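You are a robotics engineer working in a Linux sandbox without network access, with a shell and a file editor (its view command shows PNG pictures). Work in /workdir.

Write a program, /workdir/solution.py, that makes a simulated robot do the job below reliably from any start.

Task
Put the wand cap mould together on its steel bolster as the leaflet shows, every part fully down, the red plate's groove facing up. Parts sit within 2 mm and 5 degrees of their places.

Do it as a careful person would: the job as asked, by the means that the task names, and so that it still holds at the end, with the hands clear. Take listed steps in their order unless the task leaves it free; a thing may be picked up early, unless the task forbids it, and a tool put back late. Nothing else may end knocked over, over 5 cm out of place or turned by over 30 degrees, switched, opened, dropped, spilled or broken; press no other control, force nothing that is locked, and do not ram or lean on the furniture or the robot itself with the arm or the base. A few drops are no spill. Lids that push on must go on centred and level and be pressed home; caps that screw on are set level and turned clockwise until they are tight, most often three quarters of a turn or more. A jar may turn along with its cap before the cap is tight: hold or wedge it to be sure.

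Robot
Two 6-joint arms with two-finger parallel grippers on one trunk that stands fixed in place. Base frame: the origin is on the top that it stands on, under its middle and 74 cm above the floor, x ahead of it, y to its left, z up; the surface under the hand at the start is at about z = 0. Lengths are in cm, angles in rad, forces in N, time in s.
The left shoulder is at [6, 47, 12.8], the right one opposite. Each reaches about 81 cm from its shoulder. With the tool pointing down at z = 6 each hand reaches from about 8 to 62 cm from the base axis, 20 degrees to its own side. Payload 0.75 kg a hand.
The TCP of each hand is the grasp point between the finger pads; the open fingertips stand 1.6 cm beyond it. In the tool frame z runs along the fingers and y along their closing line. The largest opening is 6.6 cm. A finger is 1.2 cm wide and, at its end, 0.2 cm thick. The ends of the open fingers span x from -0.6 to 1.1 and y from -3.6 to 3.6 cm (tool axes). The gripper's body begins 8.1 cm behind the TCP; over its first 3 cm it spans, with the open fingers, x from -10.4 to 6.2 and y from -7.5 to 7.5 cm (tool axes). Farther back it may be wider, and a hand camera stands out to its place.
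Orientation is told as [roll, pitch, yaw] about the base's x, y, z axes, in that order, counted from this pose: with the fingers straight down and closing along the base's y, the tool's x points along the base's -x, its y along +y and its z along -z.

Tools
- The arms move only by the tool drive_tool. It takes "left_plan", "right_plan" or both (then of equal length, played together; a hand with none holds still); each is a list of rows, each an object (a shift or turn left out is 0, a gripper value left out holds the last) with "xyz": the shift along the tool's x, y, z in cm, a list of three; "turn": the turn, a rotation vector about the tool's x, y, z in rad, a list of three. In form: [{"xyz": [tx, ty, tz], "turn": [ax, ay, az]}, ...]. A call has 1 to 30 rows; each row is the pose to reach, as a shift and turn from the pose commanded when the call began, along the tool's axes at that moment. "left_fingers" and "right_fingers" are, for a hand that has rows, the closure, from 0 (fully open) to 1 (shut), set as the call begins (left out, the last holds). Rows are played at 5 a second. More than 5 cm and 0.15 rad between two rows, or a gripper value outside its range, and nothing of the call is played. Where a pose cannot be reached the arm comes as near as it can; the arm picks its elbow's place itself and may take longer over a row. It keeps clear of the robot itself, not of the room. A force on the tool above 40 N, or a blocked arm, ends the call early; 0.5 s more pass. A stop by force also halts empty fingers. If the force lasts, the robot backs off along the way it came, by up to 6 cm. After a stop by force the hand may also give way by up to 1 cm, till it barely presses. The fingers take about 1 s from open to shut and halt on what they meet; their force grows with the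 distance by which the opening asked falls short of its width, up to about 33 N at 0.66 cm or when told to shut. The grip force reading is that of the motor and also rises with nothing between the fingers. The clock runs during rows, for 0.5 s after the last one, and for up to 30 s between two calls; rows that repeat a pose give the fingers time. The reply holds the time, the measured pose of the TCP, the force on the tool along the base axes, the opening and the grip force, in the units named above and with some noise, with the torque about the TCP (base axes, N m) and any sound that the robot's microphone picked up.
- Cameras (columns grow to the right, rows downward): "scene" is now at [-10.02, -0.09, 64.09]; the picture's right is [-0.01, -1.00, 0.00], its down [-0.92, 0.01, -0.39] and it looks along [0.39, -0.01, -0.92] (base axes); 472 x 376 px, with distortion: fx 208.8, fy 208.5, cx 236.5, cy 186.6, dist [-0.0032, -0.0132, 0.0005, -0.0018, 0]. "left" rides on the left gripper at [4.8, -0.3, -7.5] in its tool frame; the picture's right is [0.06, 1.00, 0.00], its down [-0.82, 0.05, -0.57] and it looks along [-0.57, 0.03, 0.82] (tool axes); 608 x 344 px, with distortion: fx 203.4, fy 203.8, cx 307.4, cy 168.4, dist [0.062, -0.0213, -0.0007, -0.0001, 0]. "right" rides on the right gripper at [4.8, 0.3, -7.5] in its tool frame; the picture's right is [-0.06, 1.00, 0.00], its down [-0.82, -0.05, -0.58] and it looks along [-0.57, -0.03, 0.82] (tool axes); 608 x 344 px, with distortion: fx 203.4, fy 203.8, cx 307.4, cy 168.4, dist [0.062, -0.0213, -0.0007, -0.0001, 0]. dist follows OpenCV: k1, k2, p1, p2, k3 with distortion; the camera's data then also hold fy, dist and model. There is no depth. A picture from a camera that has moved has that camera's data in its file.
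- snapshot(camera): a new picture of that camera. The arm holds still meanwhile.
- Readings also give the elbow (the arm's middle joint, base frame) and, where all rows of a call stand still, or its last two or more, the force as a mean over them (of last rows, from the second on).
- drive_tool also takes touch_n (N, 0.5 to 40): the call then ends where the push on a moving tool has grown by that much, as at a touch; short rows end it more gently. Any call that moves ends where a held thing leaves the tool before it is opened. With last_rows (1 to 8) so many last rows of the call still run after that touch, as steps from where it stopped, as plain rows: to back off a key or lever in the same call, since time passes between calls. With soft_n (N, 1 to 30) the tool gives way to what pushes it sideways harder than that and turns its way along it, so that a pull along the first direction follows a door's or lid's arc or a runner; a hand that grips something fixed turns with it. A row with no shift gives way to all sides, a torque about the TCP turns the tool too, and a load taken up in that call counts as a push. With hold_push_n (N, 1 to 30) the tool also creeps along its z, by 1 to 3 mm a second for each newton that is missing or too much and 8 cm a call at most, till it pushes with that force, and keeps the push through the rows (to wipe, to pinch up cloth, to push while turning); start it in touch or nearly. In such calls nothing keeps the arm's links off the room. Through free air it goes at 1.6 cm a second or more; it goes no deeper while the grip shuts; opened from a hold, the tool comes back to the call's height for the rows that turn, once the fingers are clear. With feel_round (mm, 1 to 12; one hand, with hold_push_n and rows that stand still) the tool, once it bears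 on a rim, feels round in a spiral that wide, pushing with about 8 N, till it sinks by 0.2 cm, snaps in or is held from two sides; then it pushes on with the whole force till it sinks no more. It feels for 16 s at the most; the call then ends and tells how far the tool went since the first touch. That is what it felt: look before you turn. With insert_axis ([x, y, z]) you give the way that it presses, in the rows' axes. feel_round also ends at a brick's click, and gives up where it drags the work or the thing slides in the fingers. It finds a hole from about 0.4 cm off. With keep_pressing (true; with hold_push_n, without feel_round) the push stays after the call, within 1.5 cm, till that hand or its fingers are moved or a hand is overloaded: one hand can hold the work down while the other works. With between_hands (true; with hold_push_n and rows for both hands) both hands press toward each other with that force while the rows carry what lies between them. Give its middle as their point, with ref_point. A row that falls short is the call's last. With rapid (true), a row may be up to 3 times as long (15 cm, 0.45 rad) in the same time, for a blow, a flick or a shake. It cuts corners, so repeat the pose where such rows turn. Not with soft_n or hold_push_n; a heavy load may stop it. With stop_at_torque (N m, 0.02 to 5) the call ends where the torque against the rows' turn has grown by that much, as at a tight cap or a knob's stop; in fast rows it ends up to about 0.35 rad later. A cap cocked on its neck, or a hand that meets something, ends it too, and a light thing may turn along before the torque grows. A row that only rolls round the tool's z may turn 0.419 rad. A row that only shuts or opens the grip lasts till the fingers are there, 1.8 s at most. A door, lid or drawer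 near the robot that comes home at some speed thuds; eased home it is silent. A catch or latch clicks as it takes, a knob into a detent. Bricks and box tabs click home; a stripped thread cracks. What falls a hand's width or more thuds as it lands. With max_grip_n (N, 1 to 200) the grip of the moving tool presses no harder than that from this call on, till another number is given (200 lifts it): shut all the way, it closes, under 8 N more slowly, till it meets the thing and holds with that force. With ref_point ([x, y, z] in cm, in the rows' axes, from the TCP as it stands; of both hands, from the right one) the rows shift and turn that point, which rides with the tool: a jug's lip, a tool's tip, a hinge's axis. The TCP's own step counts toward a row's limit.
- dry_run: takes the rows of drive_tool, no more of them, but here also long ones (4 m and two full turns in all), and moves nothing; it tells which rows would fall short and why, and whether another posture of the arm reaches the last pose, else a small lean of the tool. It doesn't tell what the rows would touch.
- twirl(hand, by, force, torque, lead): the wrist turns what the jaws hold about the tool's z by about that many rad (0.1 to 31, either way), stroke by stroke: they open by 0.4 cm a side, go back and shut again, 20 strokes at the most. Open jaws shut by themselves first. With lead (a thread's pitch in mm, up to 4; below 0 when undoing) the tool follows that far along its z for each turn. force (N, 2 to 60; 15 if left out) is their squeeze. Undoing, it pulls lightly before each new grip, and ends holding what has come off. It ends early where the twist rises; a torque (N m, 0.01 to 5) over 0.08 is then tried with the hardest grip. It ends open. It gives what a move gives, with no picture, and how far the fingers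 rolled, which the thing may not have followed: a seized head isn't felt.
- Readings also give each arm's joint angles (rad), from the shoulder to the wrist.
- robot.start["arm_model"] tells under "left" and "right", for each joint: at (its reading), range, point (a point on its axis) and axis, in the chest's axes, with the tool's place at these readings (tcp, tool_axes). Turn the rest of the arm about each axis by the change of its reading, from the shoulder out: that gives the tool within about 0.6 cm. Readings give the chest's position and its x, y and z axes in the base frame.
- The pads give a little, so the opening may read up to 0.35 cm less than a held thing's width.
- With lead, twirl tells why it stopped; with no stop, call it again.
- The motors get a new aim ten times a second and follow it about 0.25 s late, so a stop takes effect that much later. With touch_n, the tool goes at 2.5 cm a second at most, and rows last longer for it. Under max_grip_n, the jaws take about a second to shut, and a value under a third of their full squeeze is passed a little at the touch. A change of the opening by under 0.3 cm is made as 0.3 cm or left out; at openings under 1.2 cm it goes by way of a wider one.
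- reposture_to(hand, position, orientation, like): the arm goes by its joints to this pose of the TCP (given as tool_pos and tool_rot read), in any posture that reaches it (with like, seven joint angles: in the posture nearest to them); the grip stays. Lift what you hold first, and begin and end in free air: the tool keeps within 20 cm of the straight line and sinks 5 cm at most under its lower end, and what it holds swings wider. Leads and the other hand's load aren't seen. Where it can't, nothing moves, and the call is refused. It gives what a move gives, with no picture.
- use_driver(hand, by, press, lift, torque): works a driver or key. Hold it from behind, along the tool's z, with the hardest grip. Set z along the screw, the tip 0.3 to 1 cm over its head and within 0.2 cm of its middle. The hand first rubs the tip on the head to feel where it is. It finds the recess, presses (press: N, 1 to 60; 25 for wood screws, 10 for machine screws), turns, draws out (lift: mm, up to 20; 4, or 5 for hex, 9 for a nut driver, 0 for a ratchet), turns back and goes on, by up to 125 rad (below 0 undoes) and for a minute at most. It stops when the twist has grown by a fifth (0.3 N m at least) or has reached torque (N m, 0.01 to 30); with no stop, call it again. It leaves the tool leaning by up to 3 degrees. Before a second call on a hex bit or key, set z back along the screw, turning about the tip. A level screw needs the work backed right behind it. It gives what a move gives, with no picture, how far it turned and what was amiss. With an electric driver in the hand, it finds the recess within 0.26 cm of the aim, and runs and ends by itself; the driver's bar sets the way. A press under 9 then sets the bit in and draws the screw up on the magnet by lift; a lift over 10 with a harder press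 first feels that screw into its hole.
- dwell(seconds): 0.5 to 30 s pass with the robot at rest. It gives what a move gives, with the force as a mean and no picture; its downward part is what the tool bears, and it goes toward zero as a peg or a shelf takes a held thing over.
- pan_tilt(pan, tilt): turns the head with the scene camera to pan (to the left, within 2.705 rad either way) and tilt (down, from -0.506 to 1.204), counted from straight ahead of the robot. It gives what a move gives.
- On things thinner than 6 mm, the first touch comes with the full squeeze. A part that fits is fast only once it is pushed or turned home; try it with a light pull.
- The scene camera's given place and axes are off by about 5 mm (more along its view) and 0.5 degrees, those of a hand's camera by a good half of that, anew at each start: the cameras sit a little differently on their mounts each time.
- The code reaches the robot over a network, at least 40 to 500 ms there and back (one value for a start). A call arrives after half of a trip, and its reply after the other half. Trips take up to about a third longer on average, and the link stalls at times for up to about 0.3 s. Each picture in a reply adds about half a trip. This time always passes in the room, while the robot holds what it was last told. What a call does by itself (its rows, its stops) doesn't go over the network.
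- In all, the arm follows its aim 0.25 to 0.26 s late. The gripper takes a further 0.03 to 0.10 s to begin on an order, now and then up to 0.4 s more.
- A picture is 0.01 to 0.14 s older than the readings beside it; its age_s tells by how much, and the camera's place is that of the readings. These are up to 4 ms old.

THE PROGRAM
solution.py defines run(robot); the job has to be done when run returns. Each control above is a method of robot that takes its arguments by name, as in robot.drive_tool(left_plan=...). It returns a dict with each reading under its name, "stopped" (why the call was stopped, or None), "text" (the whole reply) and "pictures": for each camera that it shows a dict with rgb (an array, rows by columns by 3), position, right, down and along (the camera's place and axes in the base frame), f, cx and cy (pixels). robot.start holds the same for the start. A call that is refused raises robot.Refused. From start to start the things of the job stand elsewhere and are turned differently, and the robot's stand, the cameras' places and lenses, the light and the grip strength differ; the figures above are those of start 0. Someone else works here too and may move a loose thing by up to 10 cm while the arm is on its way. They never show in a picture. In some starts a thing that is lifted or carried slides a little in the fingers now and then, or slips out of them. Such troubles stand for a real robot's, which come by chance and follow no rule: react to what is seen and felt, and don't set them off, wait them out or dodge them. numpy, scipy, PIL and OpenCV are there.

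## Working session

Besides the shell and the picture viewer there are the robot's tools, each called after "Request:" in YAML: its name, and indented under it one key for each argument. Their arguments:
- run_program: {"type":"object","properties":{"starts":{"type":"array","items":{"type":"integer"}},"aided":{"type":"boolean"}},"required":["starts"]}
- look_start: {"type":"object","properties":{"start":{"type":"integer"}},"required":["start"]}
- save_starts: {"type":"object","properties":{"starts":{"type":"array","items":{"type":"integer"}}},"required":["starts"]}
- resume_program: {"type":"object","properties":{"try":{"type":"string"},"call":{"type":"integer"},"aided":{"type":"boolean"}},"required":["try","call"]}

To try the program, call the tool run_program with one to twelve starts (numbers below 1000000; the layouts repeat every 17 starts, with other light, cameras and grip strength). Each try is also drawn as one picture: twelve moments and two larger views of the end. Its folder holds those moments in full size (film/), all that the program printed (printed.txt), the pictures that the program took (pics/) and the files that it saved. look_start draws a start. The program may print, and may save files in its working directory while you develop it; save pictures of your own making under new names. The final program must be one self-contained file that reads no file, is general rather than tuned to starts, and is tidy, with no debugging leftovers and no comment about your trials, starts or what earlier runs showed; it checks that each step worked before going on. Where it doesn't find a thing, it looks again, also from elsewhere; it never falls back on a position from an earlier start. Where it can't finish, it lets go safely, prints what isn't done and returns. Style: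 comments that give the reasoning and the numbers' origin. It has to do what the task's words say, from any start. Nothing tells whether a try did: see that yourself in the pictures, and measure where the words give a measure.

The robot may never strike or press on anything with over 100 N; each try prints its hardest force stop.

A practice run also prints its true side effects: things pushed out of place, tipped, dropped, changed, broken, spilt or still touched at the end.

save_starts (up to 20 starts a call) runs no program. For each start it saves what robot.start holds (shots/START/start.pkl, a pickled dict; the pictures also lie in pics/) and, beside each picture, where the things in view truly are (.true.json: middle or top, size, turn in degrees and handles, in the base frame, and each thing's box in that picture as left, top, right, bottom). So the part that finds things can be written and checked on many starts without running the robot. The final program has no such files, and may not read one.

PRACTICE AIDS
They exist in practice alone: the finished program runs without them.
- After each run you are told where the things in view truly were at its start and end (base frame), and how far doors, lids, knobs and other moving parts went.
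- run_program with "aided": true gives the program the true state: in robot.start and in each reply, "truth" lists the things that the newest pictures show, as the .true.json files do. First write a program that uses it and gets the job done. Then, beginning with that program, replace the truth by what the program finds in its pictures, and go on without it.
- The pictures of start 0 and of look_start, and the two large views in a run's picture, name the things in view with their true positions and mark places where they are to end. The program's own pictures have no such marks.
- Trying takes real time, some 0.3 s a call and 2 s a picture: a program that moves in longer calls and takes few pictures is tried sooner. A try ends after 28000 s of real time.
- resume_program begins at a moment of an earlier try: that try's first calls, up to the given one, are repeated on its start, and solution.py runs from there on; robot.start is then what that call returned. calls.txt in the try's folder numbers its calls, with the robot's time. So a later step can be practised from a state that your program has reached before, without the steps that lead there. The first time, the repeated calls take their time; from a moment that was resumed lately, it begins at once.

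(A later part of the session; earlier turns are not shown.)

```bash
cd /workdir && cat src/p7_job.py | head -c 29000
```

```text
# ----------------------------------------------------------------------------------------------
# The job
# ----------------------------------------------------------------------------------------------

TRIES = 10          # for each step of the leaflet
PUSHES = 6          # for centring the top parts
CENTRED = 0.11      # the task's 0.2, less twice the error of measuring it


class Seat:
    """Where a part belongs on the bolster, and the heights of the rims that it must pass."""

    def __init__(self, shape, x, z, gates):
        self.shape, self.place = shape, shift(x, 0, z)
        self.thing = None                       # the part, once it is home
        self.gates = [gate - z for gate in gates]
        self.rise = self.gates[0] + 1.8         # the part takes its last look from this far above
        self.wide = shape.width > 4             # the plates and the ring

    def is_down(self, sits):
        """A picture tells the height to about 3 mm.  A part that is caught rests on a rim 1.2 cm
        or more above its seat, or is cocked, which lifts its middle by 0.6 cm or more."""
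        return length(sits[:2, 3]) < 0.35 and -0.8 < sits[2, 3] < 0.45

    def is_home(self, sits):
        """A cocked plate leans by 4 degrees or more, the ring by 16."""
        return self.is_down(sits) and tilt_of(sits) < (10 if self.shape.round else 2.5) * DEG

    def is_entered(self, sits):
        """Whether it has passed the last rim, so that a push takes it home; the ring, on one side."""
        if self.shape is RING:
            return sits[2, 3] < self.gates[-1] - 0.25 and length(sits[:2, 3]) < 0.6 and tilt_of(sits) < 30 * DEG
        return self.shape is BUSH or sits[2, 3] < self.gates[-1] - 0.6 and length(sits[:2, 3]) < 0.35 and tilt_of(sits) < 10 * DEG


def leaflet():
    """The steps in the leaflet's order.  The bolster's holes go down to 0.8, so the pillars
    end at 7.8 and the pins at 5.3; the plates' tops follow from their thicknesses."""
    return ([Seat(PILLAR, x, 0.8, [2.4]) for x in POSTS] + [Seat(PIN, x, 0.8, [2.4]) for x in CORES]
            + [Seat(GOLD, 0, 2.4, [7.8, 5.3]), Seat(SILVER, 0, 3.4, [7.8, 5.3])]
            + [Seat(BUSH, x, 3.4, [7.8, 5.6]) for x in POSTS]
            + [Seat(RED, 0, 5.6, [7.8]), Seat(BLUE, 0, 6.6, [7.8]), Seat(SPRUE, 0, 6.7, [8.0]), Seat(RING, 0, 8.0, [9.5])])


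def shows_groove(view, pose):
    """Whether the red plate's top has the runner: a line along its middle, which is a tenth or
    more darker than the faces beside it."""
    def brightness(y):
        points = moved(pose, line((-3.5, y, RED.height), (3.5, y, RED.height))[:, :3])
        return view.sample(view.log, view.pixels(points)[None])[0, :, 0]

    return min(np.median(brightness(y) - (brightness(y - 0.5) + brightness(y + 0.5)) / 2) for y in np.arange(-0.3, 0.31, 0.05)) < -0.04


class Job(Finder):
    def __init__(self, robot):
        super().__init__(robot)
        self.seats = leaflet()
        self.astray = math.inf      # how far the top parts were last measured to be off the middle

    def place_of(self, seat):
        return self.bolster.pose @ seat.place

    def filled(self):
        return [seat for seat in self.seats if seat.thing]

    def loose(self, shape):
        placed = [seat.thing for seat in self.seats]
        return [thing for thing in self.things if thing.shape is shape and thing not in placed]

    # Watching the mould

    def landmarks(self, view, carried):
        """The parts of the mould by which to find it in this view, and what may hide them.  The
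        plates hide most of the bolster, so the topmost one is fitted with it.  The top plate has
        2 mm of play, and the last parts sit on it: for them it counts alone."""
        seats = [seat for seat in self.filled() if not seat.shape.round][-1:]
        seats = [seat for seat in seats if len(view.edges(seat.shape, seat.thing.pose, self.bodies(seat.thing) + carried)) > 25]
        placed = [(seat.shape, seat.place) for seat in seats]
        if not seats or seats[0].shape is not BLUE:
            placed.append((BOLSTER, np.eye(4)))
        return Stack(placed), self.bodies(self.bolster, *(seat.thing for seat in seats)) + carried

    def see_mould(self, view, carried=()):
        """The mould's pose as this very picture has it, whatever error the calibration has left;
        None if it is plainly not there."""
        (stack, others), expected = self.landmarks(view, list(carried)), self.bolster.pose
        # The plates under the top one can make it seem wider, and so nearer, than it is.
        depth = 0.04 if stack.parts[0][0] is BLUE else 0.15
        found = fit([view], stack, expected, spread([0.15, 0.15, depth, 0.005, 0.005, 0.006]), others)
        # It may have been nudged, or moved; only a clearly better match of many edges is believed.
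        for play, reach, angles in (0.5, 12, [0]), (2, 45, range(-12, 13, 3)):
            if found.support < 0.65 and found.count > 80:
                wide = search(view, stack, expected, spread([play, play, 0.1, 0.005, 0.005, 0.05 * play]), others,
                              reach, [turn('z', angle * DEG) for angle in angles])
                found = wide if wide.support > max(0.7, found.support + 0.2) and wide.count > 80 else found
        miss = step_of(inverse(expected) @ found.pose)
        note('fit', 'mould', 'bolster', found.pose, found.support, miss, found.count)
        if found.support < 0.55:
            return None if found.support < 0.4 and found.count > 80 else expected
        if found.count > 80 and (length(miss[:2]) > 0.5 or abs(miss[5]) > 1.5 * DEG):
            self.move_mould(found.pose)
        return found.pose

    def move_mould(self, pose):
        self.bolster.pose = lying_at(*pose[:2, 3], 0, yaw_of(pose))
        self.calibration.forget(self.bolster)
        for seat in self.filled():
            self.calibration.forget(seat.thing)
            seat.thing.pose = self.place_of(seat)

    def find_mould(self):
        """Looks for the mould with the scene camera, by its topmost slab."""
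        shape, place = ([(BOLSTER, np.eye(4))] + [(seat.shape, seat.place) for seat in self.filled() if not seat.shape.round])[-1]
        mould, known = [self.bolster] + [seat.thing for seat in self.filled()], self.things
        self.park()
        self.things = [thing for thing in known if thing not in mould]
        self.scan_table([shape], [place[2, 3]])
        found, self.things, self.bolster.sure = [thing.pose for thing in self.things if thing not in known], known, True
        # That camera is good to 2 cm.  The mould looks the same when turned by half a turn.
        if found and length((found[0] - self.bolster.pose)[:2, 3]) > 2:
            self.move_mould(max((found[0], found[0] @ turn('z', math.pi)), key=lambda T: T[:3, 0] @ self.bolster.pose[:3, 0]))

    def see_seat(self, views, seat, thing):
        """How the part sits at its seat, as its pose there; None if it is not to be seen."""
        shape, goal = seat.shape, self.place_of(seat)
        # The plate in which a bush lies flush must not be taken to hide it.
        others = [(solid, shift(z=-0.2) @ pose) for solid, pose in self.bodies(thing)]
        likenesses = [view.likeness(shape.tone) for view in views]

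        def colour(pose):
            face = moved(pose, shape.face)
            seen = np.concatenate([view.sample(likeness, view.pixels(face)[None])[0, view.visible(face, others)]
                                   for view, likeness in zip(views, likenesses)])
            return seen.mean() if len(seen) else 0.0

        if shape is BUSH:       # sunk in, it has no edges of its own: what counts is how high its brass reaches
            heights = np.arange(0, seat.gates[-1] + 0.4, 0.3)
            colours = np.array([colour(goal @ shift(z=z)) for z in heights])
            note('fit', 'seat', shape.name, goal, colours.max(), np.zeros(6), colours)
            return shift(z=heights[colours > 0.7 * colours.max()].max()) if colours.max() > 0.1 else None
        # One picture cannot tell a shift from a rise, so it is only asked about the seat's own axis.
        play, lean, reaches = (0.1, 0.05, (4, 3, 2, 1.5)) if len(views) == 1 else (0.5, 0.3, (8, 5, 3, 2, 1.5))
        leans = [np.eye(4)] + [turn(axis, angle * DEG) for axis in ('xy' if shape is RING else 'y' * (not shape.round))
                               for angle in ((-16, 16) if shape.round else (-4, 4))]
        stiffness = spread([play, play, 2, lean if shape.round else 0.01, lean, 0.2 * play])      # a plate cocks lengthways
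        fits = [fit(views, shape, goal, stiffness, others, reaches, goal @ shift(z=z) @ start)
                for z in np.arange(0, seat.gates[0] + 0.7, 0.4) for start in leans]
        found = max(fits, key=lambda f: f.support * min(1, f.count / 30))
        note('fit', 'seat', shape.name, found.pose, found.support, step_of(inverse(goal) @ found.pose), colour(found.pose))
        return inverse(goal) @ found.pose if found.support > 0.55 and found.count > 20 and colour(found.pose) > 0.03 else None

    def look_round(self, seat, ends_first=False):
        """Yields views of the seat from up to three sides, each put right by the mould that it shows."""
        arm, top, seen = max(self.arms, key=self.in_the_way), moved(self.place_of(seat), (0, 0, seat.shape.height)), False
        across = self.bolster.pose[:2, 1] * -np.sign(self.bolster.pose[0, 1])
        along = across[::-1] * (arm.mirror, -arm.mirror)
        around = np.vstack([moved(self.bolster.pose, BOLSTER.outer)] + [top] * 12)
        for bearing in (along, -along, across) if ends_first else (across, -across, along):
            self.travel(arm, self.vantage(arm, top, 19 if seat.wide else 14, 33 * DEG, bearing, around))
            view = arm.look()
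            mould = self.see_mould(view)
            if mould is not None:
                view.shift_by(self.bolster.pose @ inverse(mould))
                seen = True
                yield view
        if not seen:
            self.bolster.sure = False
            raise Trouble('the mould is not where it was')

    def inspect(self, seat, thing):
        """How the part sits at its seat, or None.  It takes more views while it does not seem home."""
        views = []
        for view in self.look_round(seat):
            views.append(view)
            sits = self.see_seat(views, seat, thing)
            if sits is not None and seat.is_home(sits) and len(views) > seat.wide:
                break
        return sits

    def check(self, seat):
        """Sees whether a part that was last known to be at the seat is home, and presses it down if
        need be.  Else the part is noted as it stands, or as missing."""
        near = [thing for thing in self.loose(seat.shape) if length((thing.pose - self.place_of(seat))[:2, 3]) < 3]
        if not near and seat.shape in self.missing() and self.last_seen is not None:
            if length((self.last_seen - self.place_of(seat)[:3, 3])[:2]) < 3:       # it may have fallen in
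                near, self.last_seen = [Thing(seat.shape, self.place_of(seat))], None
                self.things += near
        if not near:
            return
        thing = near[0]
        for spare in (2, 1, 0):
            sits = self.inspect(seat, thing)
            if sits is None:
                return self.lose(thing)
            if seat.is_home(sits) or seat.is_down(sits) and not spare:
                seat.thing, thing.pose = thing, self.place_of(seat)
                return
            thing.pose = self.place_of(seat) @ sits
            if not spare or not seat.is_entered(sits):
                return
            self.press(max(self.arms, key=self.in_the_way), seat, thing)

    def offsets(self, views, seats):
        """How far these seated parts lie off their places, along the base's x and y, to about 0.4 mm.
        The errors of the cameras are solved for along with them, by the bolster."""
        parts = [(seat.thing, seat.place) for seat in seats] + [(self.bolster, np.eye(4))]
        play, errors = np.array([0.3, 0.3, 0.03]), [0.2] * 3 + [0.005] * 3
        H = np.diag(np.concatenate([errors] * len(views) + [play] * len(seats) + [0.001 * play]) ** -2)
        g, first = np.zeros(len(H)), 6 * len(views)
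        for (k, view), (n, (part, place)) in itertools.product(enumerate(views), enumerate(parts)):
            found = fit([view], Stack([(part.shape, place)]), self.bolster.pose, spread(errors), self.bodies(part))
            J = np.eye(6, len(H), 6 * k)
            J[[0, 1, 5], first + 3 * n + np.arange(3)] = 1
            H += J.T @ found.information @ J
            g += J.T @ (found.information + spread(errors)) @ step_of(inverse(self.bolster.pose) @ found.pose)
        return np.linalg.solve(H, g)[first:-3].reshape(-1, 3)[:, :2] @ self.bolster.pose[:2, :2].T

    # Picking up

    def pick(self, thing, goal, rise):
        """Lifts the thing in a grip by which it can be put at the goal, and returns the arm that holds it."""
        shape = thing.shape
        for _ in range(4):
            plan = self.transfer(thing, goal, rise)
            if plan is None:
                raise Trouble(f'no grip takes the {shape.name} where it has to go')
            (arm, hold), planned = plan, thing.pose
            note('plan', shape.name, arm.side, planned, hold)
            self.travel(arm, shift(z=HOVER) @ planned @ hold)
            view = self.relocate(arm, thing)
            # A round part's turn about its own axis means nothing.
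            change = step_of(inverse(planned) @ thing.pose)
            if length(change * (1, 1, 1, 8, 8, 8 * (not shape.round))) < 0.7:
                break
        if shape is RED and not shows_groove(view, thing.pose):
            raise Trouble('the red plate shows no groove on top')
        arm.set_fingers(opening_for(shape))
        self.reach_down(arm, thing.pose @ hold)
        before = thing.pose
        self.relocate(arm, thing)
        if tilt_of(inverse(before) @ thing.pose) > 20 * DEG:
            raise Trouble(f'the {shape.name} does not lie as it seemed to')
        if length((thing.pose - before)[:2, 3]) > 0.15:
            arm.move(shift(z=0.8) @ arm.tool(), 0.4)
            self.reach_down(arm, thing.pose @ hold)
        arm.set_fingers(0)
        note('shut', shape.name, arm.opening)
        if abs(arm.opening + 0.1 - shape.width) > 0.3:
            arm.set_fingers(opening_for(shape))
            self.lose(thing)
            raise Trouble(f'the fingers did not close on the {shape.name}')
        arm.take(thing)
        arm.load = shape.mass
        arm.move(shift(z=3.5) @ arm.tool(), 0.5, free=False)
        if not arm.holds():
            raise Trouble(f'the {shape.name} has slipped out of the fingers')
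        if clearance(moved(arm.tool() @ arm.grip, shape.skin), self.bodies()) < 0.3:        # it is still on a pillar
            self.lift_clear(arm, arm.tool())
        return arm

    def reach_down(self, arm, tool):
        """Brings the open hand down to its grip, in ever shorter steps that keep it in line."""
        if arm.tool()[2, 3] - tool[2, 3] > 2.8:
            arm.move(shift(z=2.2) @ tool)
        for _ in range(10):
            miss = (arm.tool() - tool)[:3, 3]
            if miss[2] < 0.1 and length(miss[:2]) < 0.08:
                break
            arm.step_down(shift(z=max(0, miss[2] - np.clip(0.5 * miss[2], 0.25, 0.7))) @ tool)
        note('reached', miss)

    # Putting down

    def lower(self, arm, grip, goal, gates, end):
        """Lowers the frame that sits at grip in the tool toward the goal, till it is at most end
        above it or does not get on.  Before each gate it waits till it is in line.  Returns the
        height that is left."""
        waits, stalls, wanted, before, bias, firmness = 0, 0, None, math.inf, np.zeros(2), arm.firmness()
        least_step = min(0.3, 7 / firmness)
        for _ in range(50):
            miss = (arm.tool() @ grip - goal)[:3, 3]
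            height, astray = miss[2], length(miss[:2])
            behind = 0 if wanted is None else height - wanted
            stalls, before = (stalls + 1) * (behind > 0.67 * least_step and height > before - 0.05), height
            note('lower', miss, behind)
            # 8 N beyond the part's weight slide it down a chamfer, but seldom swing it in the fingers.
            if height < end or behind > max(0.2, (8 + 10 * arm.load) / firmness):
                break
            gap = min([height - gate for gate in gates if height > gate - 0.4], default=height - end + 0.5)
            step = np.clip(0.5 * (gap - 0.2), least_step, 0.9)
            if 0.05 < gap < 0.55 and astray > 0.08 and waits < 4:
                step, waits = 0.04, waits + 1
            free = height - step > max(gates) - 0.1 and stalls < 2
            if not free:
                bias = np.clip(bias - 0.4 * miss[:2], -0.25, 0.25)
            wanted = height - step if free or wanted is None else min(height, wanted) - step
            arm.step_down(shift(*bias, wanted) @ goal @ inverse(grip), free)
        return height

    def let_go(self, arm, pose):
        """Opens the fingers and lifts them off the thing, which is then taken to be at pose."""
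        thing, tool = arm.held, arm.tool()
        arm.held, arm.grip, arm.load, thing.pose = None, None, 0.0, pose
        arm.follow([arm.q + (0, 0.001, 0, 0, 0, 0)], free=False)        # takes the push off
        arm.set_fingers(min(OPEN, thing.shape.width + 0.9))
        self.lift_clear(arm, tool)

    def lift_clear(self, arm, tool):
        """Lifts the hand straight up from the given pose, with what it holds, above all that stands
        near it.  Only there does an empty hand open wide."""
        low = moved(tool, PINCH) if arm.held is None else (tool @ arm.grip)[:3, 3]
        bodies = [moved(pose, solid.corners) for solid, pose in self.bodies()]
        top = max([P[:, 2].max() for P in bodies if length(P.mean(0)[:2] - low[:2]) < 8], default=0)
        if low[2] < top + 2.5:
            arm.move(shift(z=max(3.0, top + 2.5 - low[2])) @ tool, 0.6, free=arm.held is None)
        if arm.held is None and arm.opening < OPEN - 0.1:
            arm.set_fingers(OPEN)

    def lookout(self, arm, hover):
        """A tool pose beside the hover over a seat.  From there the camera sees a held plate beside
        the mould, and a small part against the bare mat, where no hole can be taken for it."""
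        options, bodies = [], self.bodies() + self.screens + ROBOT
        for along, across in itertools.product((0, -5, 5), (-10.5, -8, 8, 10.5)):
            tool = shift(*self.bolster.pose[:3, :3] @ (along, across, 0.7)) @ hover
            q = arm.angles_for(tool)
            if leeway(q) > 0.02 and clearance(self.hand_points(arm, q, arm.opening, arm.grip, arm.held.shape), bodies) > 1.5:
                view, carried = arm.preview(q), arm.carried(q)
                stack, others = self.landmarks(view, carried)
                clutter = view.silhouette(bodies)[view.silhouette(carried)].mean()
                shown = min(150, len(view.edges(stack, self.bolster.pose, others)))
                way = math.hypot(along, across) + 0.3 * length((tool - arm.tool())[:2, 3])
                options.append((0.04 * way + (4 * clutter - shown / 400 if arm.held.shape.round else clutter - shown / 50), tool))
        return min(options, key=lambda option: option[0])[1] if options else hover

    def aim_at(self, arm, view):
        """The mould's pose in a picture that is taken past the held part."""
        mould = self.see_mould(view, arm.carried())
        if mould is None:
            self.bolster.sure = False
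            raise Trouble('the mould is not where it was')
        return mould

    def insert(self, arm, seat):
        """Brings the held part over its seat and lowers it in.  After two misses it tries beside."""
        shape, thing, gates, up = seat.shape, arm.held, seat.gates, shift(z=seat.rise)
        for offset in [(0, 0), (0, 0), (0.13, 0), (-0.13, 0), (0, 0.13), (0, -0.13)]:
            put = self.puts(arm, thing, arm.grip, self.place_of(seat), seat.rise, 0.0)
            if put is None:
                break
            place = inverse(self.bolster.pose) @ put[1]
            self.travel(arm, self.lookout(arm, up @ put[1] @ inverse(arm.grip)))
            view = arm.look()
            arm.grip = self.see_grip(arm, view)
            mould = self.aim_at(arm, view)
            self.travel(arm, up @ mould @ place @ inverse(arm.grip))
            if shape.round:         # unlike a plate, it leaves the mould in sight from here
                mould = self.aim_at(arm, arm.look())
            goal = shift(*offset) @ mould @ place
            tips = moved(goal @ inverse(arm.grip), FINGER_TIP[:2])[:, 2].min()
            end = max(0.1, goal[2, 3] + shape.sunk + 0.3 - tips)
            height = self.lower(arm, arm.grip, goal, gates, end)
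            # The hand also gets down if a caught part swings away in the fingers.
            sits = inverse(goal) @ arm.tool() @ self.see_grip(arm, arm.look())
            note('lowered', shape.name, height, end, gates, sits)
            straight = height < max(gates[-1] - 0.9, end + 0.3) and tilt_of(sits) < (15 if shape.round else 7) * DEG
            # A cocked ring jams on the sprue bush and would lift it out, so it is left to be pressed.
            if straight or shape is RING and height < gates[-1] - 0.55:
                self.let_go(arm, self.place_of(seat))
                if shape is BUSH:       # it is too light to settle by itself between pillar and plate
                    self.press(arm, seat, thing)
                return
            arm.jolted = True
            arm.move(up @ goal @ inverse(arm.grip), 0.5, free=False)
        self.set_aside(arm)
        raise Trouble(f'the {shape.name} did not go in, and was put down to be gripped anew')

    def press(self, arm, seat, thing):
        """Presses the part home with the fingertips: astride the pillar on a bush, apart on a
        plate's higher end, and shut on the ring's higher side or on the top of the others."""
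        shape, sits, options = seat.shape, inverse(self.place_of(seat)) @ thing.pose, []
        opening = 1.4 if shape is BUSH else 0.0 if shape.round else 3.4
        spot = -1.9 * unit(sits[:2, 2]) * (shape is RING) if shape.round else np.array([math.copysign(5.3, -sits[0, 2]), 0])
        goal = self.place_of(seat) @ shift(*spot, shape.height)
        proud = goal[2, 3] + sits[2, 3] - spot @ sits[:2, 2]
        for around, lean in itertools.product(range(0, 360, 15 if shape.round else 180), (-4, -14, 8, -25, 20)):
            tips = moved(tool_at(0, 0, 0, 0, lean * DEG), FINGER_TIP[:2])
            corner = np.average(FINGER_TIP[:2], axis=0, weights=np.exp(-tips[:, 2] / 0.1)) * (1, 0, 1)
            hold = tool_at(0, 0, 0, around * DEG, lean * DEG) @ shift(*-corner)
            cost = self.reach_cost(arm, thing, shift(z=0.4) @ goal @ hold, opening + 0.6, 4.0)
            if cost is not None:
                options.append((cost + abs(lean) / 30 + 0.3 * np.abs(arm.angles_for(goal @ hold) - arm.q).max(), hold))
        if not options:
            raise Trouble(f'the hand cannot get at the {shape.name} to press it')
        hold = min(options, key=lambda option: option[0])[1]
        gate = max(proud, 7.8 * (shape is BUSH)) - goal[2, 3]
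        self.travel(arm, shift(z=gate + 2) @ goal @ hold)
        mould = self.see_mould(arm.look())
        goal = goal if mould is None else mould @ inverse(self.bolster.pose) @ goal
        arm.set_fingers(opening)
        height = self.lower(arm, inverse(hold), goal, [gate], -0.6)
        note('pressed', shape.name, height, arm.opening)
        thing.pose = self.place_of(seat)
        self.lift_clear(arm, goal @ hold)

    def centre(self):
        """Pins and pillars keep the lower plates within 0.16 of the middle.  But the plays of the top
        plate, the sprue bush and the ring add up to more than the task allows.  So the plate and the
        ring are measured, and the ring is pushed back: ever farther, while the plate does not follow."""
        top, ring = self.seats[-3], self.seats[-1]
        for pushes in range(PUSHES + 1):
            plate_off, ring_off = self.offsets(list(itertools.islice(self.look_round(ring, True), 2)), [top, ring])
            note('offset', 'ring', np.r_[ring_off, plate_off])
            self.astray = max(length(plate_off), length(ring_off))
            if self.astray < CENTRED + 0.01 * pushes or pushes == PUSHES:
                return
            drag = 0.5 * (1 + pushes) if length(plate_off) > CENTRED else 0.3
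            self.push(ring.thing, -ring_off - drag * plate_off)
            ring.thing.pose = self.place_of(ring)

    def push(self, ring, way):
        """Moves the seated ring by that much.  The joints stick and jump by as much, so the hand
        stands still, a little beyond the goal, and one closing finger does the pushing."""
        distance, heading, options = min(length(way), 0.55), unit(way), []
        for arm, side, lean in itertools.product(self.arms, (-90, 90), (8, -4, 20, -15)):
            hold = hand_hold(RING, math.atan2(way[1], way[0]) + side * DEG, lean * DEG)
            hold = shift(*heading * min(distance + 0.25, 0.6), 0.15) @ hold
            cost = self.reach_cost(arm, ring, shift(*ring.pose[:3, 3]) @ hold, OPEN, HOVER)
            if cost is not None:
                options.append((cost + abs(lean - 8) / 40 - 0.3 * self.in_the_way(arm), arm, hold))
        if not options:
            raise Trouble('the hand cannot get at the ring to centre it')
        arm, hold = min(options, key=lambda option: option[0])[1:]
        self.travel(arm, shift(*ring.pose[:3, 3] + (0, 0, HOVER)) @ hold)
        self.relocate(arm, ring)
        self.reach_down(arm, shift(*ring.pose[:3, 3]) @ hold)
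        self.relocate(arm, ring)
        tool = arm.tool()
        beyond = (moved(tool, PINCH) - moved(ring.pose, (0, 0, RING.height)))[:2] @ heading - distance
        arm.set_fingers(RING.width + 2 * max(beyond, 0))
        note('pushed', way, beyond, arm.opening, (arm.tool() - tool)[:3, 3])
        arm.set_fingers(OPEN)
        self.lift_clear(arm, tool)

    def set_down(self, arm, goal):
        put = self.puts(arm, arm.held, arm.grip, goal, HOVER, 0.0)
        if put is None:
            raise Trouble(f'the {arm.held.shape.name} cannot be set down as it is held')
        self.travel(arm, shift(z=HOVER) @ put[1] @ inverse(arm.grip))
        arm.grip = self.see_grip(arm, arm.look())
        self.lower(arm, arm.grip, put[1], [0.0], -0.4)
        self.let_go(arm, put[1])

    def rests_for(self, thing):
        """Poses in which the thing can be left on the mat: upright first, then lying."""
        shape, spots = thing.shape, self.free_spots(thing)
        yield from (shift(x, y) for x, y in spots)
        if shape.round and shape is not RING:
            for (x, y), (attitude, foot) in itertools.product(spots[:4], shape.rests[1][::len(shape.rests[1]) // 8]):
                yield shift(x, y) @ attitude

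    def set_aside(self, arm):
        """Puts the held thing on a free place of the mat."""
        for goal in self.rests_for(arm.held):
            if self.puts(arm, arm.held, arm.grip, goal, HOVER):
                return self.set_down(arm, goal)
        raise Trouble(f'there is no place to put the {arm.held.shape.name} down')

    def make_handy(self, thing):
        """Moves a part that cannot go straight to its seat: onto its foot if a grip allows that,
        else to a place where it lies so that one does."""
        for goal in self.rests_for(thing):
            if not self.transfer(thing, goal, HOVER):
                continue
            before, thing.pose = thing.pose, goal
            helps = is_level(goal) or self.transfer(thing, shift(*goal[:2, 3]), HOVER)
            thing.pose = before
            if helps:
                return self.set_down(self.pick(thing, goal, HOVER), goal)
        # Something may have been seen wrongly, so all that lies loose round it is looked for anew.
        near = [other for shape in KIT for other in self.loose(shape) if length(other.middle() - thing.middle()) < 10]
        for other in sorted(near, key=lambda other: other is thing):
            self.lose(other)
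        raise Trouble(f'the {thing.shape.name} cannot be gripped as it lies')

    # The steps

    def fetch(self, seat):
        """Picks up a part for the seat, and returns the arm that holds it."""
        if self.last_seen is not None or not self.loose(seat.shape):
            self.find_missing()
            self.last_seen = None
        if not self.loose(seat.shape):
            raise Trouble(f'no {seat.shape.name} is to be found')
        thing = min(self.loose(seat.shape), key=lambda t: length((t.pose - self.place_of(seat))[:2, 3]))
        for _ in range(2):
            if tilt_of(thing.pose) > 50 * DEG or not self.transfer(thing, self.p
```

```bash
cd /workdir && tail -n 75 src/p7_job.py; cat src/p0_head.py; cat src/p2_vision.py
```

```text
        if not self.loose(seat.shape):
            raise Trouble(f'no {seat.shape.name} is to be found')
        thing = min(self.loose(seat.shape), key=lambda t: length((t.pose - self.place_of(seat))[:2, 3]))
        for _ in range(2):
            if tilt_of(thing.pose) > 50 * DEG or not self.transfer(thing, self.place_of(seat), seat.rise):
                self.make_handy(thing)
        return self.pick(thing, self.place_of(seat), seat.rise)

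    def recover(self):
        """Takes the hands out of a trouble, and finds out what they still hold."""
        for arm in filter(self.in_the_way, self.arms):
            thing = arm.held
            if thing:
                arm.set_fingers(0)
            if thing and not arm.holds():
                self.let_go(arm, arm.tool() @ arm.grip)
                self.lose(thing)
            else:
                self.lift_clear(arm, arm.tool())
            arm.anchor()
        if not self.bolster.sure:
            self.find_mould()

    def mount(self, seat):
        """Does one step of the leaflet, and says whether it is done."""
        troubled, self.finds = False, []
        if not self.missing():      # else the older overview helps to find what was lost
            self.overview = None
        for spare in range(TRIES, -1, -1):
            try:
                if troubled:
                    self.recover()
                seat.thing, troubled, self.overview = None, False, self.overview or self.glance()
                arm = next((arm for arm in self.arms if arm.held), None)
                if arm is None:
                    self.check(seat)
                if seat.thing and seat.shape is RING:
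                    self.centre()
                if seat.thing or not spare:
                    break
                self.insert(arm or self.fetch(seat), seat)
            except (Trouble, self.robot.Refused) as trouble:
                troubled = True
                note('trouble', str(trouble))
                print(f'{seat.shape.name}: {trouble}')
        return seat.thing is not None

    def finish(self):
        """Leaves nothing in the hands, and takes them clear of the table."""
        self.recover()
        for arm in self.arms:
            if arm.held:
                try:
                    self.set_aside(arm)
                except Trouble:
                    self.recover()
            if arm.held:
                pose = arm.tool() @ arm.grip
                self.lower(arm, arm.grip, shift(z=-pose[2, 3]) @ pose, [0.0], -0.4)
                self.let_go(arm, arm.tool() @ arm.grip)
        self.park()

    def run(self):
        try:
            self.survey()
            all(self.mount(seat) for seat in self.seats)
            self.finish()
        except (Trouble, self.robot.Refused) as trouble:
            print(f'Stopped: {trouble}')
        undone = [seat.shape.name for seat in self.seats if not seat.thing] or ['centring the top parts'] * (self.astray > 0.2)
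        print('Not done: ' + ', '.join(undone) if undone else 'The mould is assembled.')


def run(robot):
    Job(robot).run()
"""Assembles the wand cap mould on its bolster, in the order of the leaflet.

The arms' own readings are off by up to 1 cm and 6 degrees, while the parts fit within half a
millimetre.  So the program measures with the cameras: it fits the known shapes of the things to
the edges in its pictures, learns each arm's errors from these fits, and before every insertion
finds both the held part and its seat in one picture.  Lengths are in cm, angles in rad.
"""
import itertools
import math
from functools import cached_property

import cv2
import numpy as np
from scipy.spatial import ConvexHull
from scipy.spatial.transform import Rotation

DEG = math.pi / 180


class Trouble(Exception):
    """A step did not work out; the caller looks again and decides how to go on."""


class NoWay(Trouble):
    """No clear way was found for an arm, which therefore has not moved."""


# ----------------------------------------------------------------------------------------------
# Rigid motions, as 4 x 4 matrices
# ----------------------------------------------------------------------------------------------

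def frame(rotation, position=(0, 0, 0)):
    T = np.eye(4)
    T[:3, :3], T[:3, 3] = rotation, position
    return T


def shift(x=0.0, y=0.0, z=0.0):
    return frame(np.eye(3), (x, y, z))


def turn(axis, angle):
    i, j = {'x': (1, 2), 'y': (2, 0), 'z': (0, 1)}[axis]
    T = np.eye(4)
    T[i, i] = T[j, j] = math.cos(angle)
    T[j, i], T[i, j] = math.sin(angle), -math.sin(angle)
    return T


def lying_at(x, y, z, yaw):
    return shift(x, y, z) @ turn('z', yaw)


def inverse(T):
    return frame(T[:3, :3].T, -T[:3, :3].T @ T[:3, 3])


def moved(T, points):
    return np.asarray(points) @ T[:3, :3].T + T[:3, 3]


def motion(step):
    """The motion of a 6-vector: a shift, then a rotation vector."""
    return frame(cv2.Rodrigues(np.array(step[3:], float))[0], step[:3])


def step_of(T):
    return np.r_[T[:3, 3], Rotation.from_matrix(T[:3, :3]).as_rotvec()]


def yaw_of(T):
    return math.atan2(T[1, 0], T[0, 0])


def tilt_of(T):
    return math.acos(np.clip(T[2, 2], -1, 1))


def length(v):
    return float(np.linalg.norm(v))


def unit(v):
    return v / (np.linalg.norm(v, axis=-1, keepdims=True) + 1e-12)


# ----------------------------------------------------------------------------------------------
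# Fitting shapes to the edges in a picture
# ----------------------------------------------------------------------------------------------

BORDER = 60         # the widest search, in pixels


def edge_directions(image):
    gx, gy = cv2.Sobel(image, -1, 1, 0) / 8, cv2.Sobel(image, -1, 0, 1) / 8
    field = np.dstack([(gx * gx - gy * gy).sum(2), 2 * (gx * gy).sum(2)])
    return field / (np.linalg.norm(field, axis=2, keepdims=True) + 0.03 ** 2)


def doubled(normals):
    """Directions as doubled angles, so that an edge counts the same whichever side is lighter."""
    return np.stack([normals[..., 0] ** 2 - normals[..., 1] ** 2, 2 * normals.prod(-1)], -1).astype(np.float32)


def camera_pose(picture):
    axes = np.c_[picture['right'], picture['down'], picture['along']]
    return frame(Rotation.from_matrix(axes).as_matrix(), picture['position'])


class View:
    """A picture with its camera, and the fingers that stand in it."""

    def __init__(self, picture, pose, fingers=()):
        self.picture, self.rgb, self.pose, self.fingers = picture, picture['rgb'], pose, list(fingers)
        self.size = np.array(self.rgb.shape[1::-1])
        self.focus = np.array([picture['f'], picture.get('fy', picture['f'])])
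        self.centre = np.array([picture['cx'], picture['cy']])
        self.lens = np.array(picture.get('dist', np.zeros(5)), float)
        self.explained = np.zeros(self.rgb.shape[:2], np.float32)       # 1 along the edges of known things

    @cached_property
    def log(self):
        """In logarithms an edge is as strong in the shade as in the light; the 25 keeps grain down."""
        return cv2.GaussianBlur(np.log(self.rgb.astype(np.float32) + 25), (0, 0), 0.7)

    @cached_property
    def directions(self):
        """Per pixel, the direction of the edge there as a doubled angle, weighted by its clarity."""
        return edge_directions(self.log)

    @cached_property
    def soft_directions(self):
        return np.pad(cv2.GaussianBlur(self.directions, (0, 0), 1.3), ((BORDER, BORDER), (BORDER, BORDER), (0, 0)))

    @cached_property
    def tones(self):
        """The tone of each pixel.  The mat is told by its green."""
        L = np.log(cv2.GaussianBlur(self.rgb.astype(np.float32), (0, 0), 0.7) + 5)
        tones = np.dstack([L.mean(2), L[..., 0] - L[..., 1], L[..., 2] - L[..., 1]])
        green = (tones[..., 0] > 3.5) & (tones[..., 1] < -0.25) & (np.abs(tones[..., 2] + 0.22) < 0.2)
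        return tones - (np.median(tones[green], axis=0) if green.mean() > 0.01 else np.float32([4.7, -0.46, -0.17]))

    def shift_by(self, T):
        self.pose, self.fingers = T @ self.pose, [(solid, T @ pose) for solid, pose in self.fingers]

    def likeness(self, tone):
        """How like the tone each pixel is, from 0 to 1.  Strong colours scatter more."""
        scatter = np.float32([0.4] + [0.08 + 0.2 * math.hypot(tone[1] - 0.44, tone[2] - 0.14)] * 2)
        return np.exp(-0.5 * (((self.tones - np.float32(tone)) / scatter) ** 2).sum(2))

    def silhouette(self, bodies):
        mask = np.zeros(self.rgb.shape[:2], np.uint8)
        for solid, pose in bodies:
            corners = moved(pose, solid.corners)
            if moved(inverse(self.pose), corners)[:, 2].min() > 1:
                cv2.fillConvexPoly(mask, cv2.convexHull(self.pixels(corners).round().astype(np.int32)), 1)
        return mask > 0

    def contrast(self, shape, pose):
        """How much more like a part's tone the picture is within its outline than round it."""
        mask = self.silhouette([(solid, pose) for solid in shape.solids]).astype(np.uint8)
        core, around = cv2.erode(mask, np.ones((5, 5))), cv2.dilate(mask, np.ones((15, 15))) - cv2.dilate(mask, np.ones((5, 5)))
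        free, likeness = ~self.silhouette(self.fingers), self.likeness(shape.tone)
        return np.subtract(*((likeness * zone)[free].sum() / (zone[free].sum() + 1.0) for zone in (core, around)))

    def pixels(self, points):
        P = moved(inverse(self.pose), points)
        depth = np.maximum(P[..., 2], 1e-3)
        x, y = P[..., 0] / depth, P[..., 1] / depth
        k1, k2, p1, p2, k3 = self.lens
        r = np.minimum(x * x + y * y, 3.3)      # beyond the picture's corners the polynomial folds back
        return np.stack([x * k + 2 * p1 * x * y + p2 * (r + 2 * x * x),
                         y * k + 2 * p2 * x * y + p1 * (r + 2 * y * y)], -1) * self.focus + self.centre

    def ground(self, pixels, height):
        """The points at the given height that the pixels show."""
        flat = ((np.array(pixels, float) - self.centre) / self.focus).reshape(-1, 1, 2)
        flat = cv2.undistortPoints(flat, np.eye(3), self.lens).reshape(-1, 2)
        rays = np.c_[flat, np.ones(len(flat))] @ self.pose[:3, :3].T
        return self.pose[:3, 3] + rays * ((height - self.pose[2, 3]) / np.minimum(rays[:, 2:], -1e-3))

    def inside(self, pixels):
        return ((pixels > 3) & (pixels < self.size - 4)).all(-1)

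    def sample(self, image, pixels):
        grid = pixels.reshape(-1, pixels.shape[-2], 2).astype(np.float32)
        values = cv2.remap(image, grid, None, cv2.INTER_LINEAR, borderMode=cv2.BORDER_REPLICATE)
        return values.reshape(pixels.shape[:-1] + image.shape[2:])

    def visible(self, points, others, own=()):
        """Which points are in the picture and hidden neither by their own thing nor by another."""
        seen, eye = self.inside(self.pixels(points)), self.pose[:3, 3]
        middle = points.mean(0)
        way, wide = middle - eye, np.linalg.norm(points - middle, axis=1).max()
        for bodies, margin in ((own, -0.03), (others, 0.08), (self.fingers, 0.12)):
            for solid, pose in bodies:
                centre = moved(pose, solid.middle) - eye
                if seen.any() and length(centre - way * min(1, max(0, centre @ way / (way @ way)))) < solid.radius + wide + 0.2:
                    back = inverse(pose)
                    seen[seen] = ~solid.hides(moved(back, eye), moved(back, points[seen]), margin)
        return seen

    def edges(self, shape, pose, others):
        """The shape's edge points that this view can see, in the shape's own frame."""
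        found = []
        for part, place, own in shape.parts:
            edges = part.edges(moved(inverse(pose @ place), self.pose[:3, 3]))
            edges = np.c_[moved(place, edges[:, :3]), edges[:, 3:] @ place[:3, :3].T]
            own = [(solid, pose @ where) for solid, where in own]
            found.append(edges[self.visible(moved(pose, edges[:, :3]), others, own)])
        return np.vstack(found)

    def trace(self, edges, pose, offsets=0):
        """Where edge points fall in the picture, and the unit normals of the edges there."""
        at = self.pixels(moved(pose, edges[:, :3]) + offsets)
        along = unit(self.pixels(moved(pose, edges[:, :3] + 0.01 * edges[:, 3:]) + offsets) - at)
        return at, along[..., ::-1] * (1, -1)

    def nearest_edges(self, at, normals, reach):
        """Along each normal: how far the likeliest edge is, and how clear it is (0 to 1)."""
        steps = np.arange(-reach - 1, reach + 1.01, 0.5)
        points = at[:, None] + steps[:, None] * normals[:, None]
        along = normals[:, None, ::-1] * (1, -1)
        profile = sum(self.sample(self.log, points + k * along) for k in (-1, 0, 1)) / 3
        slope = np.linalg.norm(profile[:, 2:] - profile[:, :-2], axis=2)
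        peak = (slope[:, 1:-1] >= slope[:, :-2]) & (slope[:, 1:-1] > slope[:, 2:])
        merit = peak * np.sqrt(slope[:, 1:-1]) * np.exp(-0.85 * (steps[2:-2] / reach) ** 2)
        best, rows = merit.argmax(1), np.arange(len(at))
        a, b, c = (slope[rows, best + k] for k in range(3))
        distance = steps[best + 2] + 0.25 * (a - c) / np.minimum(a - 2 * b + c, -1e-6)
        return distance, np.clip(b / 0.08, 0, 1) * peak.any(1)

    def best_shift(self, at, normals, reach):
        """The shift of the picture, up to reach pixels, at which most edge points find an edge."""
        total, n = 0, 2 * reach + 1
        for (x, y), direction in zip(np.round(at).astype(int) + BORDER - reach, doubled(normals)):
            total = total + self.soft_directions[y:y + n, x:x + n] @ direction
        y, x = np.unravel_index(total.argmax(), total.shape)
        return total.max() / (len(at) + 20), np.array([x, y]) - reach

    def knots(self):
        """Pixels round which edges run in all directions, as they do round a small part."""
        field = self.directions * (1 - cv2.dilate(self.silhouette(self.fingers).astype(np.uint8), np.ones((9, 9))))[..., None]
        mixed = cv2.GaussianBlur(np.linalg.norm(field, axis=2), (0, 0), 6) - np.linalg.norm(cv2.GaussianBlur(field, (0, 0), 6), axis=2)
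        return np.argwhere((mixed == cv2.dilate(mixed, np.ones((17, 17)))) & (mixed > 0.33))[:, ::-1]

    def agreement(self, shape, pose, others):
        """How well the picture's edges run along those of a turned part: weighted sums, and their
        weights, for its two ends and two sides.  Rims within its outline are faint and count less."""
        edges = self.edges(shape, pose, others)
        if len(edges) < 25:
            return np.zeros((2, 4))
        eye = moved(inverse(pose), self.pose[:3, 3])
        within = np.any([solid.hides(eye, 2 * edges[:, :3] - eye, -0.07) for solid in shape.solids], axis=0)
        at, normals = self.trace(edges, pose)
        foot, top = self.pixels(moved(pose, [(0, 0, 0), (0, 0, shape.height)]))
        outward = normals * np.sign(((at - (foot + top) / 2) * normals).sum(1, keepdims=True))
        quarters = np.round((np.arctan2(*outward.T) - math.atan2(*(top - foot))) / (math.pi / 2)).astype(int) % 4
        at = at[None] + self.best_shift(at, normals, 4)[1]
        weights = np.where(within, 0.3, 1) * (1 - self.sample(self.explained, at)[0])
        agree = (self.sample(self.directions, at)[0] * doubled(normals)).sum(1)
        return np.array([np.bincount(quarters, weights * agree, 4), np.bincount(quarters, weights, 4)])


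class Fit:
    """A pose found in pictures.  support is the share of the visible edge points that lie on an
    edge; information is the inverse covariance that the pictures alone give the pose."""

    def __init__(self, pose, support=0.0, count=0, information=np.zeros((6, 6))):
        self.pose, self.support, self.count, self.information = pose, support, count, information


# Edge points scatter by 0.3 px, but neighbours share their errors: each is counted as 1 px.
def pull(targets, pose, expected, stiffness, tolerance):
    """Moves the pose till its edge points lie on their targets, tied to the expected pose."""
    for _ in range(3):
        information, force = np.zeros((6, 6)), np.zeros(6)
        for view, points, goals, normals, weights in targets:
            at = view.pixels(moved(pose, points))
            misses = ((goals - at) * normals).sum(1)
            nudged = view.pixels(moved(pose, points + 1e-3 * np.eye(3)[:, None]))
            slopes = ((nudged - at) * normals).sum(2).T / 1e-3
            J = np.c_[slopes, np.cross(points, slopes)]
            w = weights / (1 + (misses / tolerance) ** 2)
            information += J.T @ (J * w[:, None])
            force += J.T @ (w * misses)
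        force += stiffness @ step_of(inverse(pose) @ expected)
        pose = pose @ motion(np.linalg.solve(information + stiffness, force))
    return pose, information


def spread(deviations, about=np.eye(4)):
    """The stiffness that ties a pose to its expectation, from the standard deviations of its
    shifts along, and turns about, the axes of a frame within the shape."""
    back = about[:3, :3].T
    lever = np.block([[back, back @ np.cross(np.eye(3), about[:3, 3]).T], [np.zeros((3, 3)), back]])
    return lever.T @ np.diag(np.array(deviations, float) ** -2) @ lever


def fit(views, shape, expected, stiffness, others=(), reaches=(4, 3, 2, 1.5), start=None):
    """Fits the shape to the edges within reach of where it is expected."""
    pose = expected if start is None else start
    result = Fit(pose)
    for k, reach in enumerate(reaches):
        if k < 3:
            seen = [(view, view.edges(shape, pose, others)) for view in views]
            seen = [(view, edges) for view, edges in seen if len(edges) >= 8]
        if not seen:
            return Fit(expected)
        targets = []
        for view, edges in seen:
            at, normals = view.trace(edges, pose)
            distance, clarity = view.nearest_edges(at, normals, reach)
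            targets.append((view, edges[:, :3], at + distance[:, None] * normals, normals, clarity))
        pose, information = pull(targets, pose, expected, stiffness, reach / 3)
        hits = np.concatenate([clarity * (np.abs(((goals - view.pixels(moved(pose, points))) * normals).sum(1)) < 0.8)
                               for view, points, goals, normals, clarity in targets])
        result = Fit(pose, hits.mean(), len(hits), information)
    return result


def search(view, shape, expected, stiffness, others, reach, variants=(np.eye(4),)):
    """Like fit, for a shape that may be up to reach pixels from where it is expected."""
    best = None
    for variant in variants:
        pose = expected @ variant
        edges = view.edges(shape, pose, others)
        if len(edges) >= 8:
            at, normals = view.trace(edges, pose)
            score, offset = view.best_shift(at, normals, reach)
            if best is None or score > best[0]:
                best = score, pose, (view, edges[:, :3], at + offset, normals, np.ones(len(at)))
    if best is None:
        return Fit(expected)
    start = pull([best[2]], best[1], expected, stiffness, 1e3)[0]
    return fit([view], shape, expected, stiffness, others, (6, 4, 3, 2, 1.5) if reach > 20 else (4, 3, 2, 1.5), start)


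def scan(view, shape, likeness, attitude, yaws):
    """The place and yaw, anywhere on the table, at which a slab best matches in colour and edges."""
    places = np.array(list(itertools.product(np.arange(2, 66, 0.5), np.arange(-58, 58, 0.5), [0])))

    def colour(points, places):
        return view.sample(likeness, view.pixels(points + places[:, None])).mean(1)

    near = cv2.dilate(cv2.blur(likeness, (3, 3)), np.ones((13, 13), np.uint8))
    middles = view.sample(near, view.pixels(moved(attitude, (0, 0, shape.height)) + places[:, None]))[:, 0]
    places = places[middles >= 0.5 * middles.max()]
    best = 0.0, np.eye(4)
    for pose in (turn('z', yaw) @ attitude for yaw in yaws):
        colours = colour(moved(pose, shape.face), places) - 0.7 * colour(moved(pose, shape.outer), places)
        few = np.argsort(-colours)[:150]
        at, normals = view.trace(shape.outline[::len(shape.outline) // 90], pose, places[few, None])
        scores = colours[few] + (view.sample(view.soft_directions, at + BORDER) * doubled(normals)).sum(2).mean(1)
        best = max(best, (scores.max(), shift(*places[few[scores.argmax()]]) @ pose), key=lambda option: option[0])
    return best
```

```bash
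cd /workdir && cat dev/an62.py; echo ------; cat dev/an70.py; echo ------; cat dev/an71.py; ls -d runs/* 2>/dev/null | tail -30; ls
```

```text
# features of all guesses in all logged hunts
exec(open('/workdir/dev/lib.py').read())
exec(open('/workdir/dev/aid.py').read().split('def aided_survey')[0])
def episodes(log,notes,V):
    eps=[];cur=None;first=True
    for n in notes:
        if n[1]=='look':
            v=V[n[0]]
            if abs(v.tool[2,3]-17)<1.0 and abs(tilt_of(v.tool)/DEG-158)<2 and v.opening>6:
                if cur is None: cur=[]; eps.append((first,cur))
                cur.append(n[0])
        elif n[1] in('plan','trouble'):
            cur=None; first=first and n[1]!='plan'
    return [(f,e) for f,e in eps if len(e)>=2]
def world(log,notes,V,ep):
    rb=_Rb(); rb.start=log[0][2]; F=Finder(rb); T={}
    for i in ep:
        for t in log[i][2].get('truth') or (): T[(t['name'],tuple(np.round(t['centre'])))]=t
    T=list(T.values()); cal={}
    for n in notes:
        if n[0]<=ep[-1] and n[1]=='fit' and n[2]=='cal' and n[5]>0.75: cal[n[3]]=n[4]
    B=[t for t in truth_of(log,ep[0]) if t['name']=='mould bolster'][0]; D=np.r_[cal['bolster'][:2,3]-B['centre'][:2],0]
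    for t in T:
        sh=SHAPES.get(t['name'])
        if sh and not sh.round:
            P=shift(*D)@true_poses(t)[0]
            if sh.name in cal and length((cal[sh.name]-P)[:3,3])<1: P=cal[sh.name]
            F.things.append(Thing(sh,P))
    lf=[n for n in notes if n[1]=='scan' and n[2]=='leaflet']
    F.screens=[(LEAFLET_STAND,lf[-1][4]@inverse(LEAFLET_LEAN))]
    return F,T,D
if __name__=='__main__':
  for run in sys.argv[1:]:
    log,notes=load(run); V=views(log,notes); out=[]; later=0
    for first,ep in episodes(log,notes,V):
        later+=not first
        if later>3: break
        if first and not run.startswith('023'): continue
        ep=ep[:24]; F,T,D=world(log,notes,V,ep); A=[V[i] for i in ep]
        if first: want=[s for s in KIT if s.round]
        else: want=[SH[[n for n in notes if n[1]=='plan' and n[0]<ep[0]][-1][2]]]
        if not want[0].round: continue
        F.missing=lambda: want
        for v in A:
            for th in F.slabs():
                for x,y in v.pixels(moved(th.pose,v.edges(th.shape,th.pose,F.bodies(th))[:,:3])): cv2.circle(v.explained,(round(x),round(y)),2,1,-1)
        G=[(k,g) for k,v in enumerate(A) for g in F.guesses(v,MAT)]
        others=F.bodies(*[t for t in F.things if t.shape is RACK])+F.screens+ROBOT; LK={}
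        for k,(sh,P) in G:
            m=Thing(sh,P).middle(); t=min(T,key=lambda t:length(m-D-t['centre'])); d=length(m-D-t['centre'])
            rows=[]
            for j,v in enumerate(A):
                if length((v.pose-P)[:3,3])<SIGHT+2:
                    s=v.agreement(sh,P,others)
                    if s[1].sum()>0:
                        if (j,sh.name) not in LK: LK[j,sh.name]=v.likeness(sh.tone)
                        if (j,'mat') not in LK: LK[j,'mat']=v.likeness((0,0,0)); LK[j,'free']=~v.silhouette(v.fingers)
                        mask=v.silhouette([(s_,P) for s_ in sh.solids]).astype(np.uint8)
                        core=cv2.erode(mask,np.ones((5,5)))>0; around=(cv2.dilate(mask,np.ones((15,15)))-cv2.dilate(mask,np.ones((5,5))))>0
                        core&=LK[j,'free']; around&=LK[j,'free']
                        c=[LK[j,key][z].sum()/(z.sum()+1.) for key in(sh.name,'mat') for z in(core,around)]
                        rows.append((j,s,c,unit((v.pose-P)[:3,3])))
            out.append(dict(run=run,first=first,ep=ep[0],k=k,view=ep[k],shape=sh.name,P=P,near=t['name'],d=d,tc=t['centre'],ttilt=t.get('tilt',0),rows=rows))
    pickle.dump(out,open(f'/tmp/g62_{run}.pkl','wb')); print(run,len(out),flush=True)
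------
exec(open('/workdir/dev/lib.py').read())
import collections
G=[g for f in sorted(glob.glob('/tmp/g62_*.pkl')) for g in pickle.load(open(f,'rb'))]
for g in G:
    sh=SH[g['shape']]; R=g['rows']; tot=sum((r[1] for r in R),np.zeros((2,4))); g['m']=(tot[0]/(tot[1]+4)).mean()/sh.plain
    W=[r for r in R if r[1][1].sum()>15]; g['nv']=len(W)
    w=np.array([r[1][1].sum() for r in R]); C=np.array([r[2] for r in R]).reshape(-1,4); g['C']=(C*w[:,None]).sum(0)/(w.sum()+30)
    g['c']=g['C'][0]-g['C'][1]; g['cm']=g['C'][3]-g['C'][2]
    g['par']=math.acos(min([a[3]@b[3] for a,b in itertools.combinations(W,2)]+[1]))
    g['tilt']=tilt_of(g['P'])/DEG
    g['true']=g['near']==g['shape'] and g['d']<1.1 and abs(g['tilt']-g['ttilt'])<35
pickle.dump([{k:v for k,v in g.items() if k!='rows'} for g in G],open('/tmp/G.pkl','wb'))
print(len(G),sum(g['true'] for g in G))
------
exec(open('/workdir/dev/lib.py').read())
import collections
G=[g for g in pickle.load(open('/tmp/G.pkl','rb')) if g['par']>25*DEG]
def cls(g):
    if g['true']: return 'lying' if g['tilt']>50 else 'stand'
    if g['near'] in('core pin','guide pillar','guide bush','sprue bush','locating ring') and g['d']<3.2: return 'rival'
    return 'plug' if 'plug' in g['near'] and g['d']<3.5 else 'false'
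best={}
for g in G:
    g['cls']=cls(g); k=(g['run'],g['ep'],g['shape'],g['cls'],tuple(np.round(g['tc'])) if g['cls'] in('lying','stand','plug') else tuple(np.round(Thing(SH[g['shape']],g['P']).middle()/3)))
    if k not in best or g['m']+0.5*g['c']>best[k]['m']+0.5*best[k]['c']: best[k]=g
B=list(best.values()); ims=[]
col={'false':(0,0,0),'plug':(255,0,255),'stand':(0,160,0),'lying':(255,0,0)}
for key in('c','cm'):
  for sh in(PIN,PILLAR,BUSH,SPRUE,RING):
    ims.append(scatter([([g['m'] for g in B if g['shape']==sh.name and g['cls']==c],[g[key] for g in B if g['shape']==sh.name and g['cls']==c],col[c]) for c in col],(0.2,1.2),(-0.2,0.8),sh.name+' '+key))
mont(ims,5,'a',1,['']*10)
for g in B:
    if g['cls']=='lying' or g['cls']=='stand' and g['m']<0.78: print(g['run'],g['ep'],g['shape'],g['cls'],g['tc'],'m %.2f c %.2f cm %.2f nv %d'%(g['m'],g['c'],g['cm'],g['nv']))
runs/021_start52
runs/021_start53
runs/021_start54
runs/021_start55
runs/021_start56
runs/021_start57
runs/021_start58
runs/021_start59
runs/021_start60
runs/021_start61
runs/021_start62
runs/022_start53
runs/022_start54
runs/022_start58
runs/022_start62
runs/022_start63
runs/022_start64
runs/022_start65
runs/022_start66
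runs/022_start67
runs/023_start68
runs/023_start69
runs/023_start70
runs/023_start71
runs/023_start72
runs/023_start73
runs/023_start74
runs/023_start75
runs/023_start79
runs/023_start80
dev
pics
runs
shots
solution.py
src
start0
view
```

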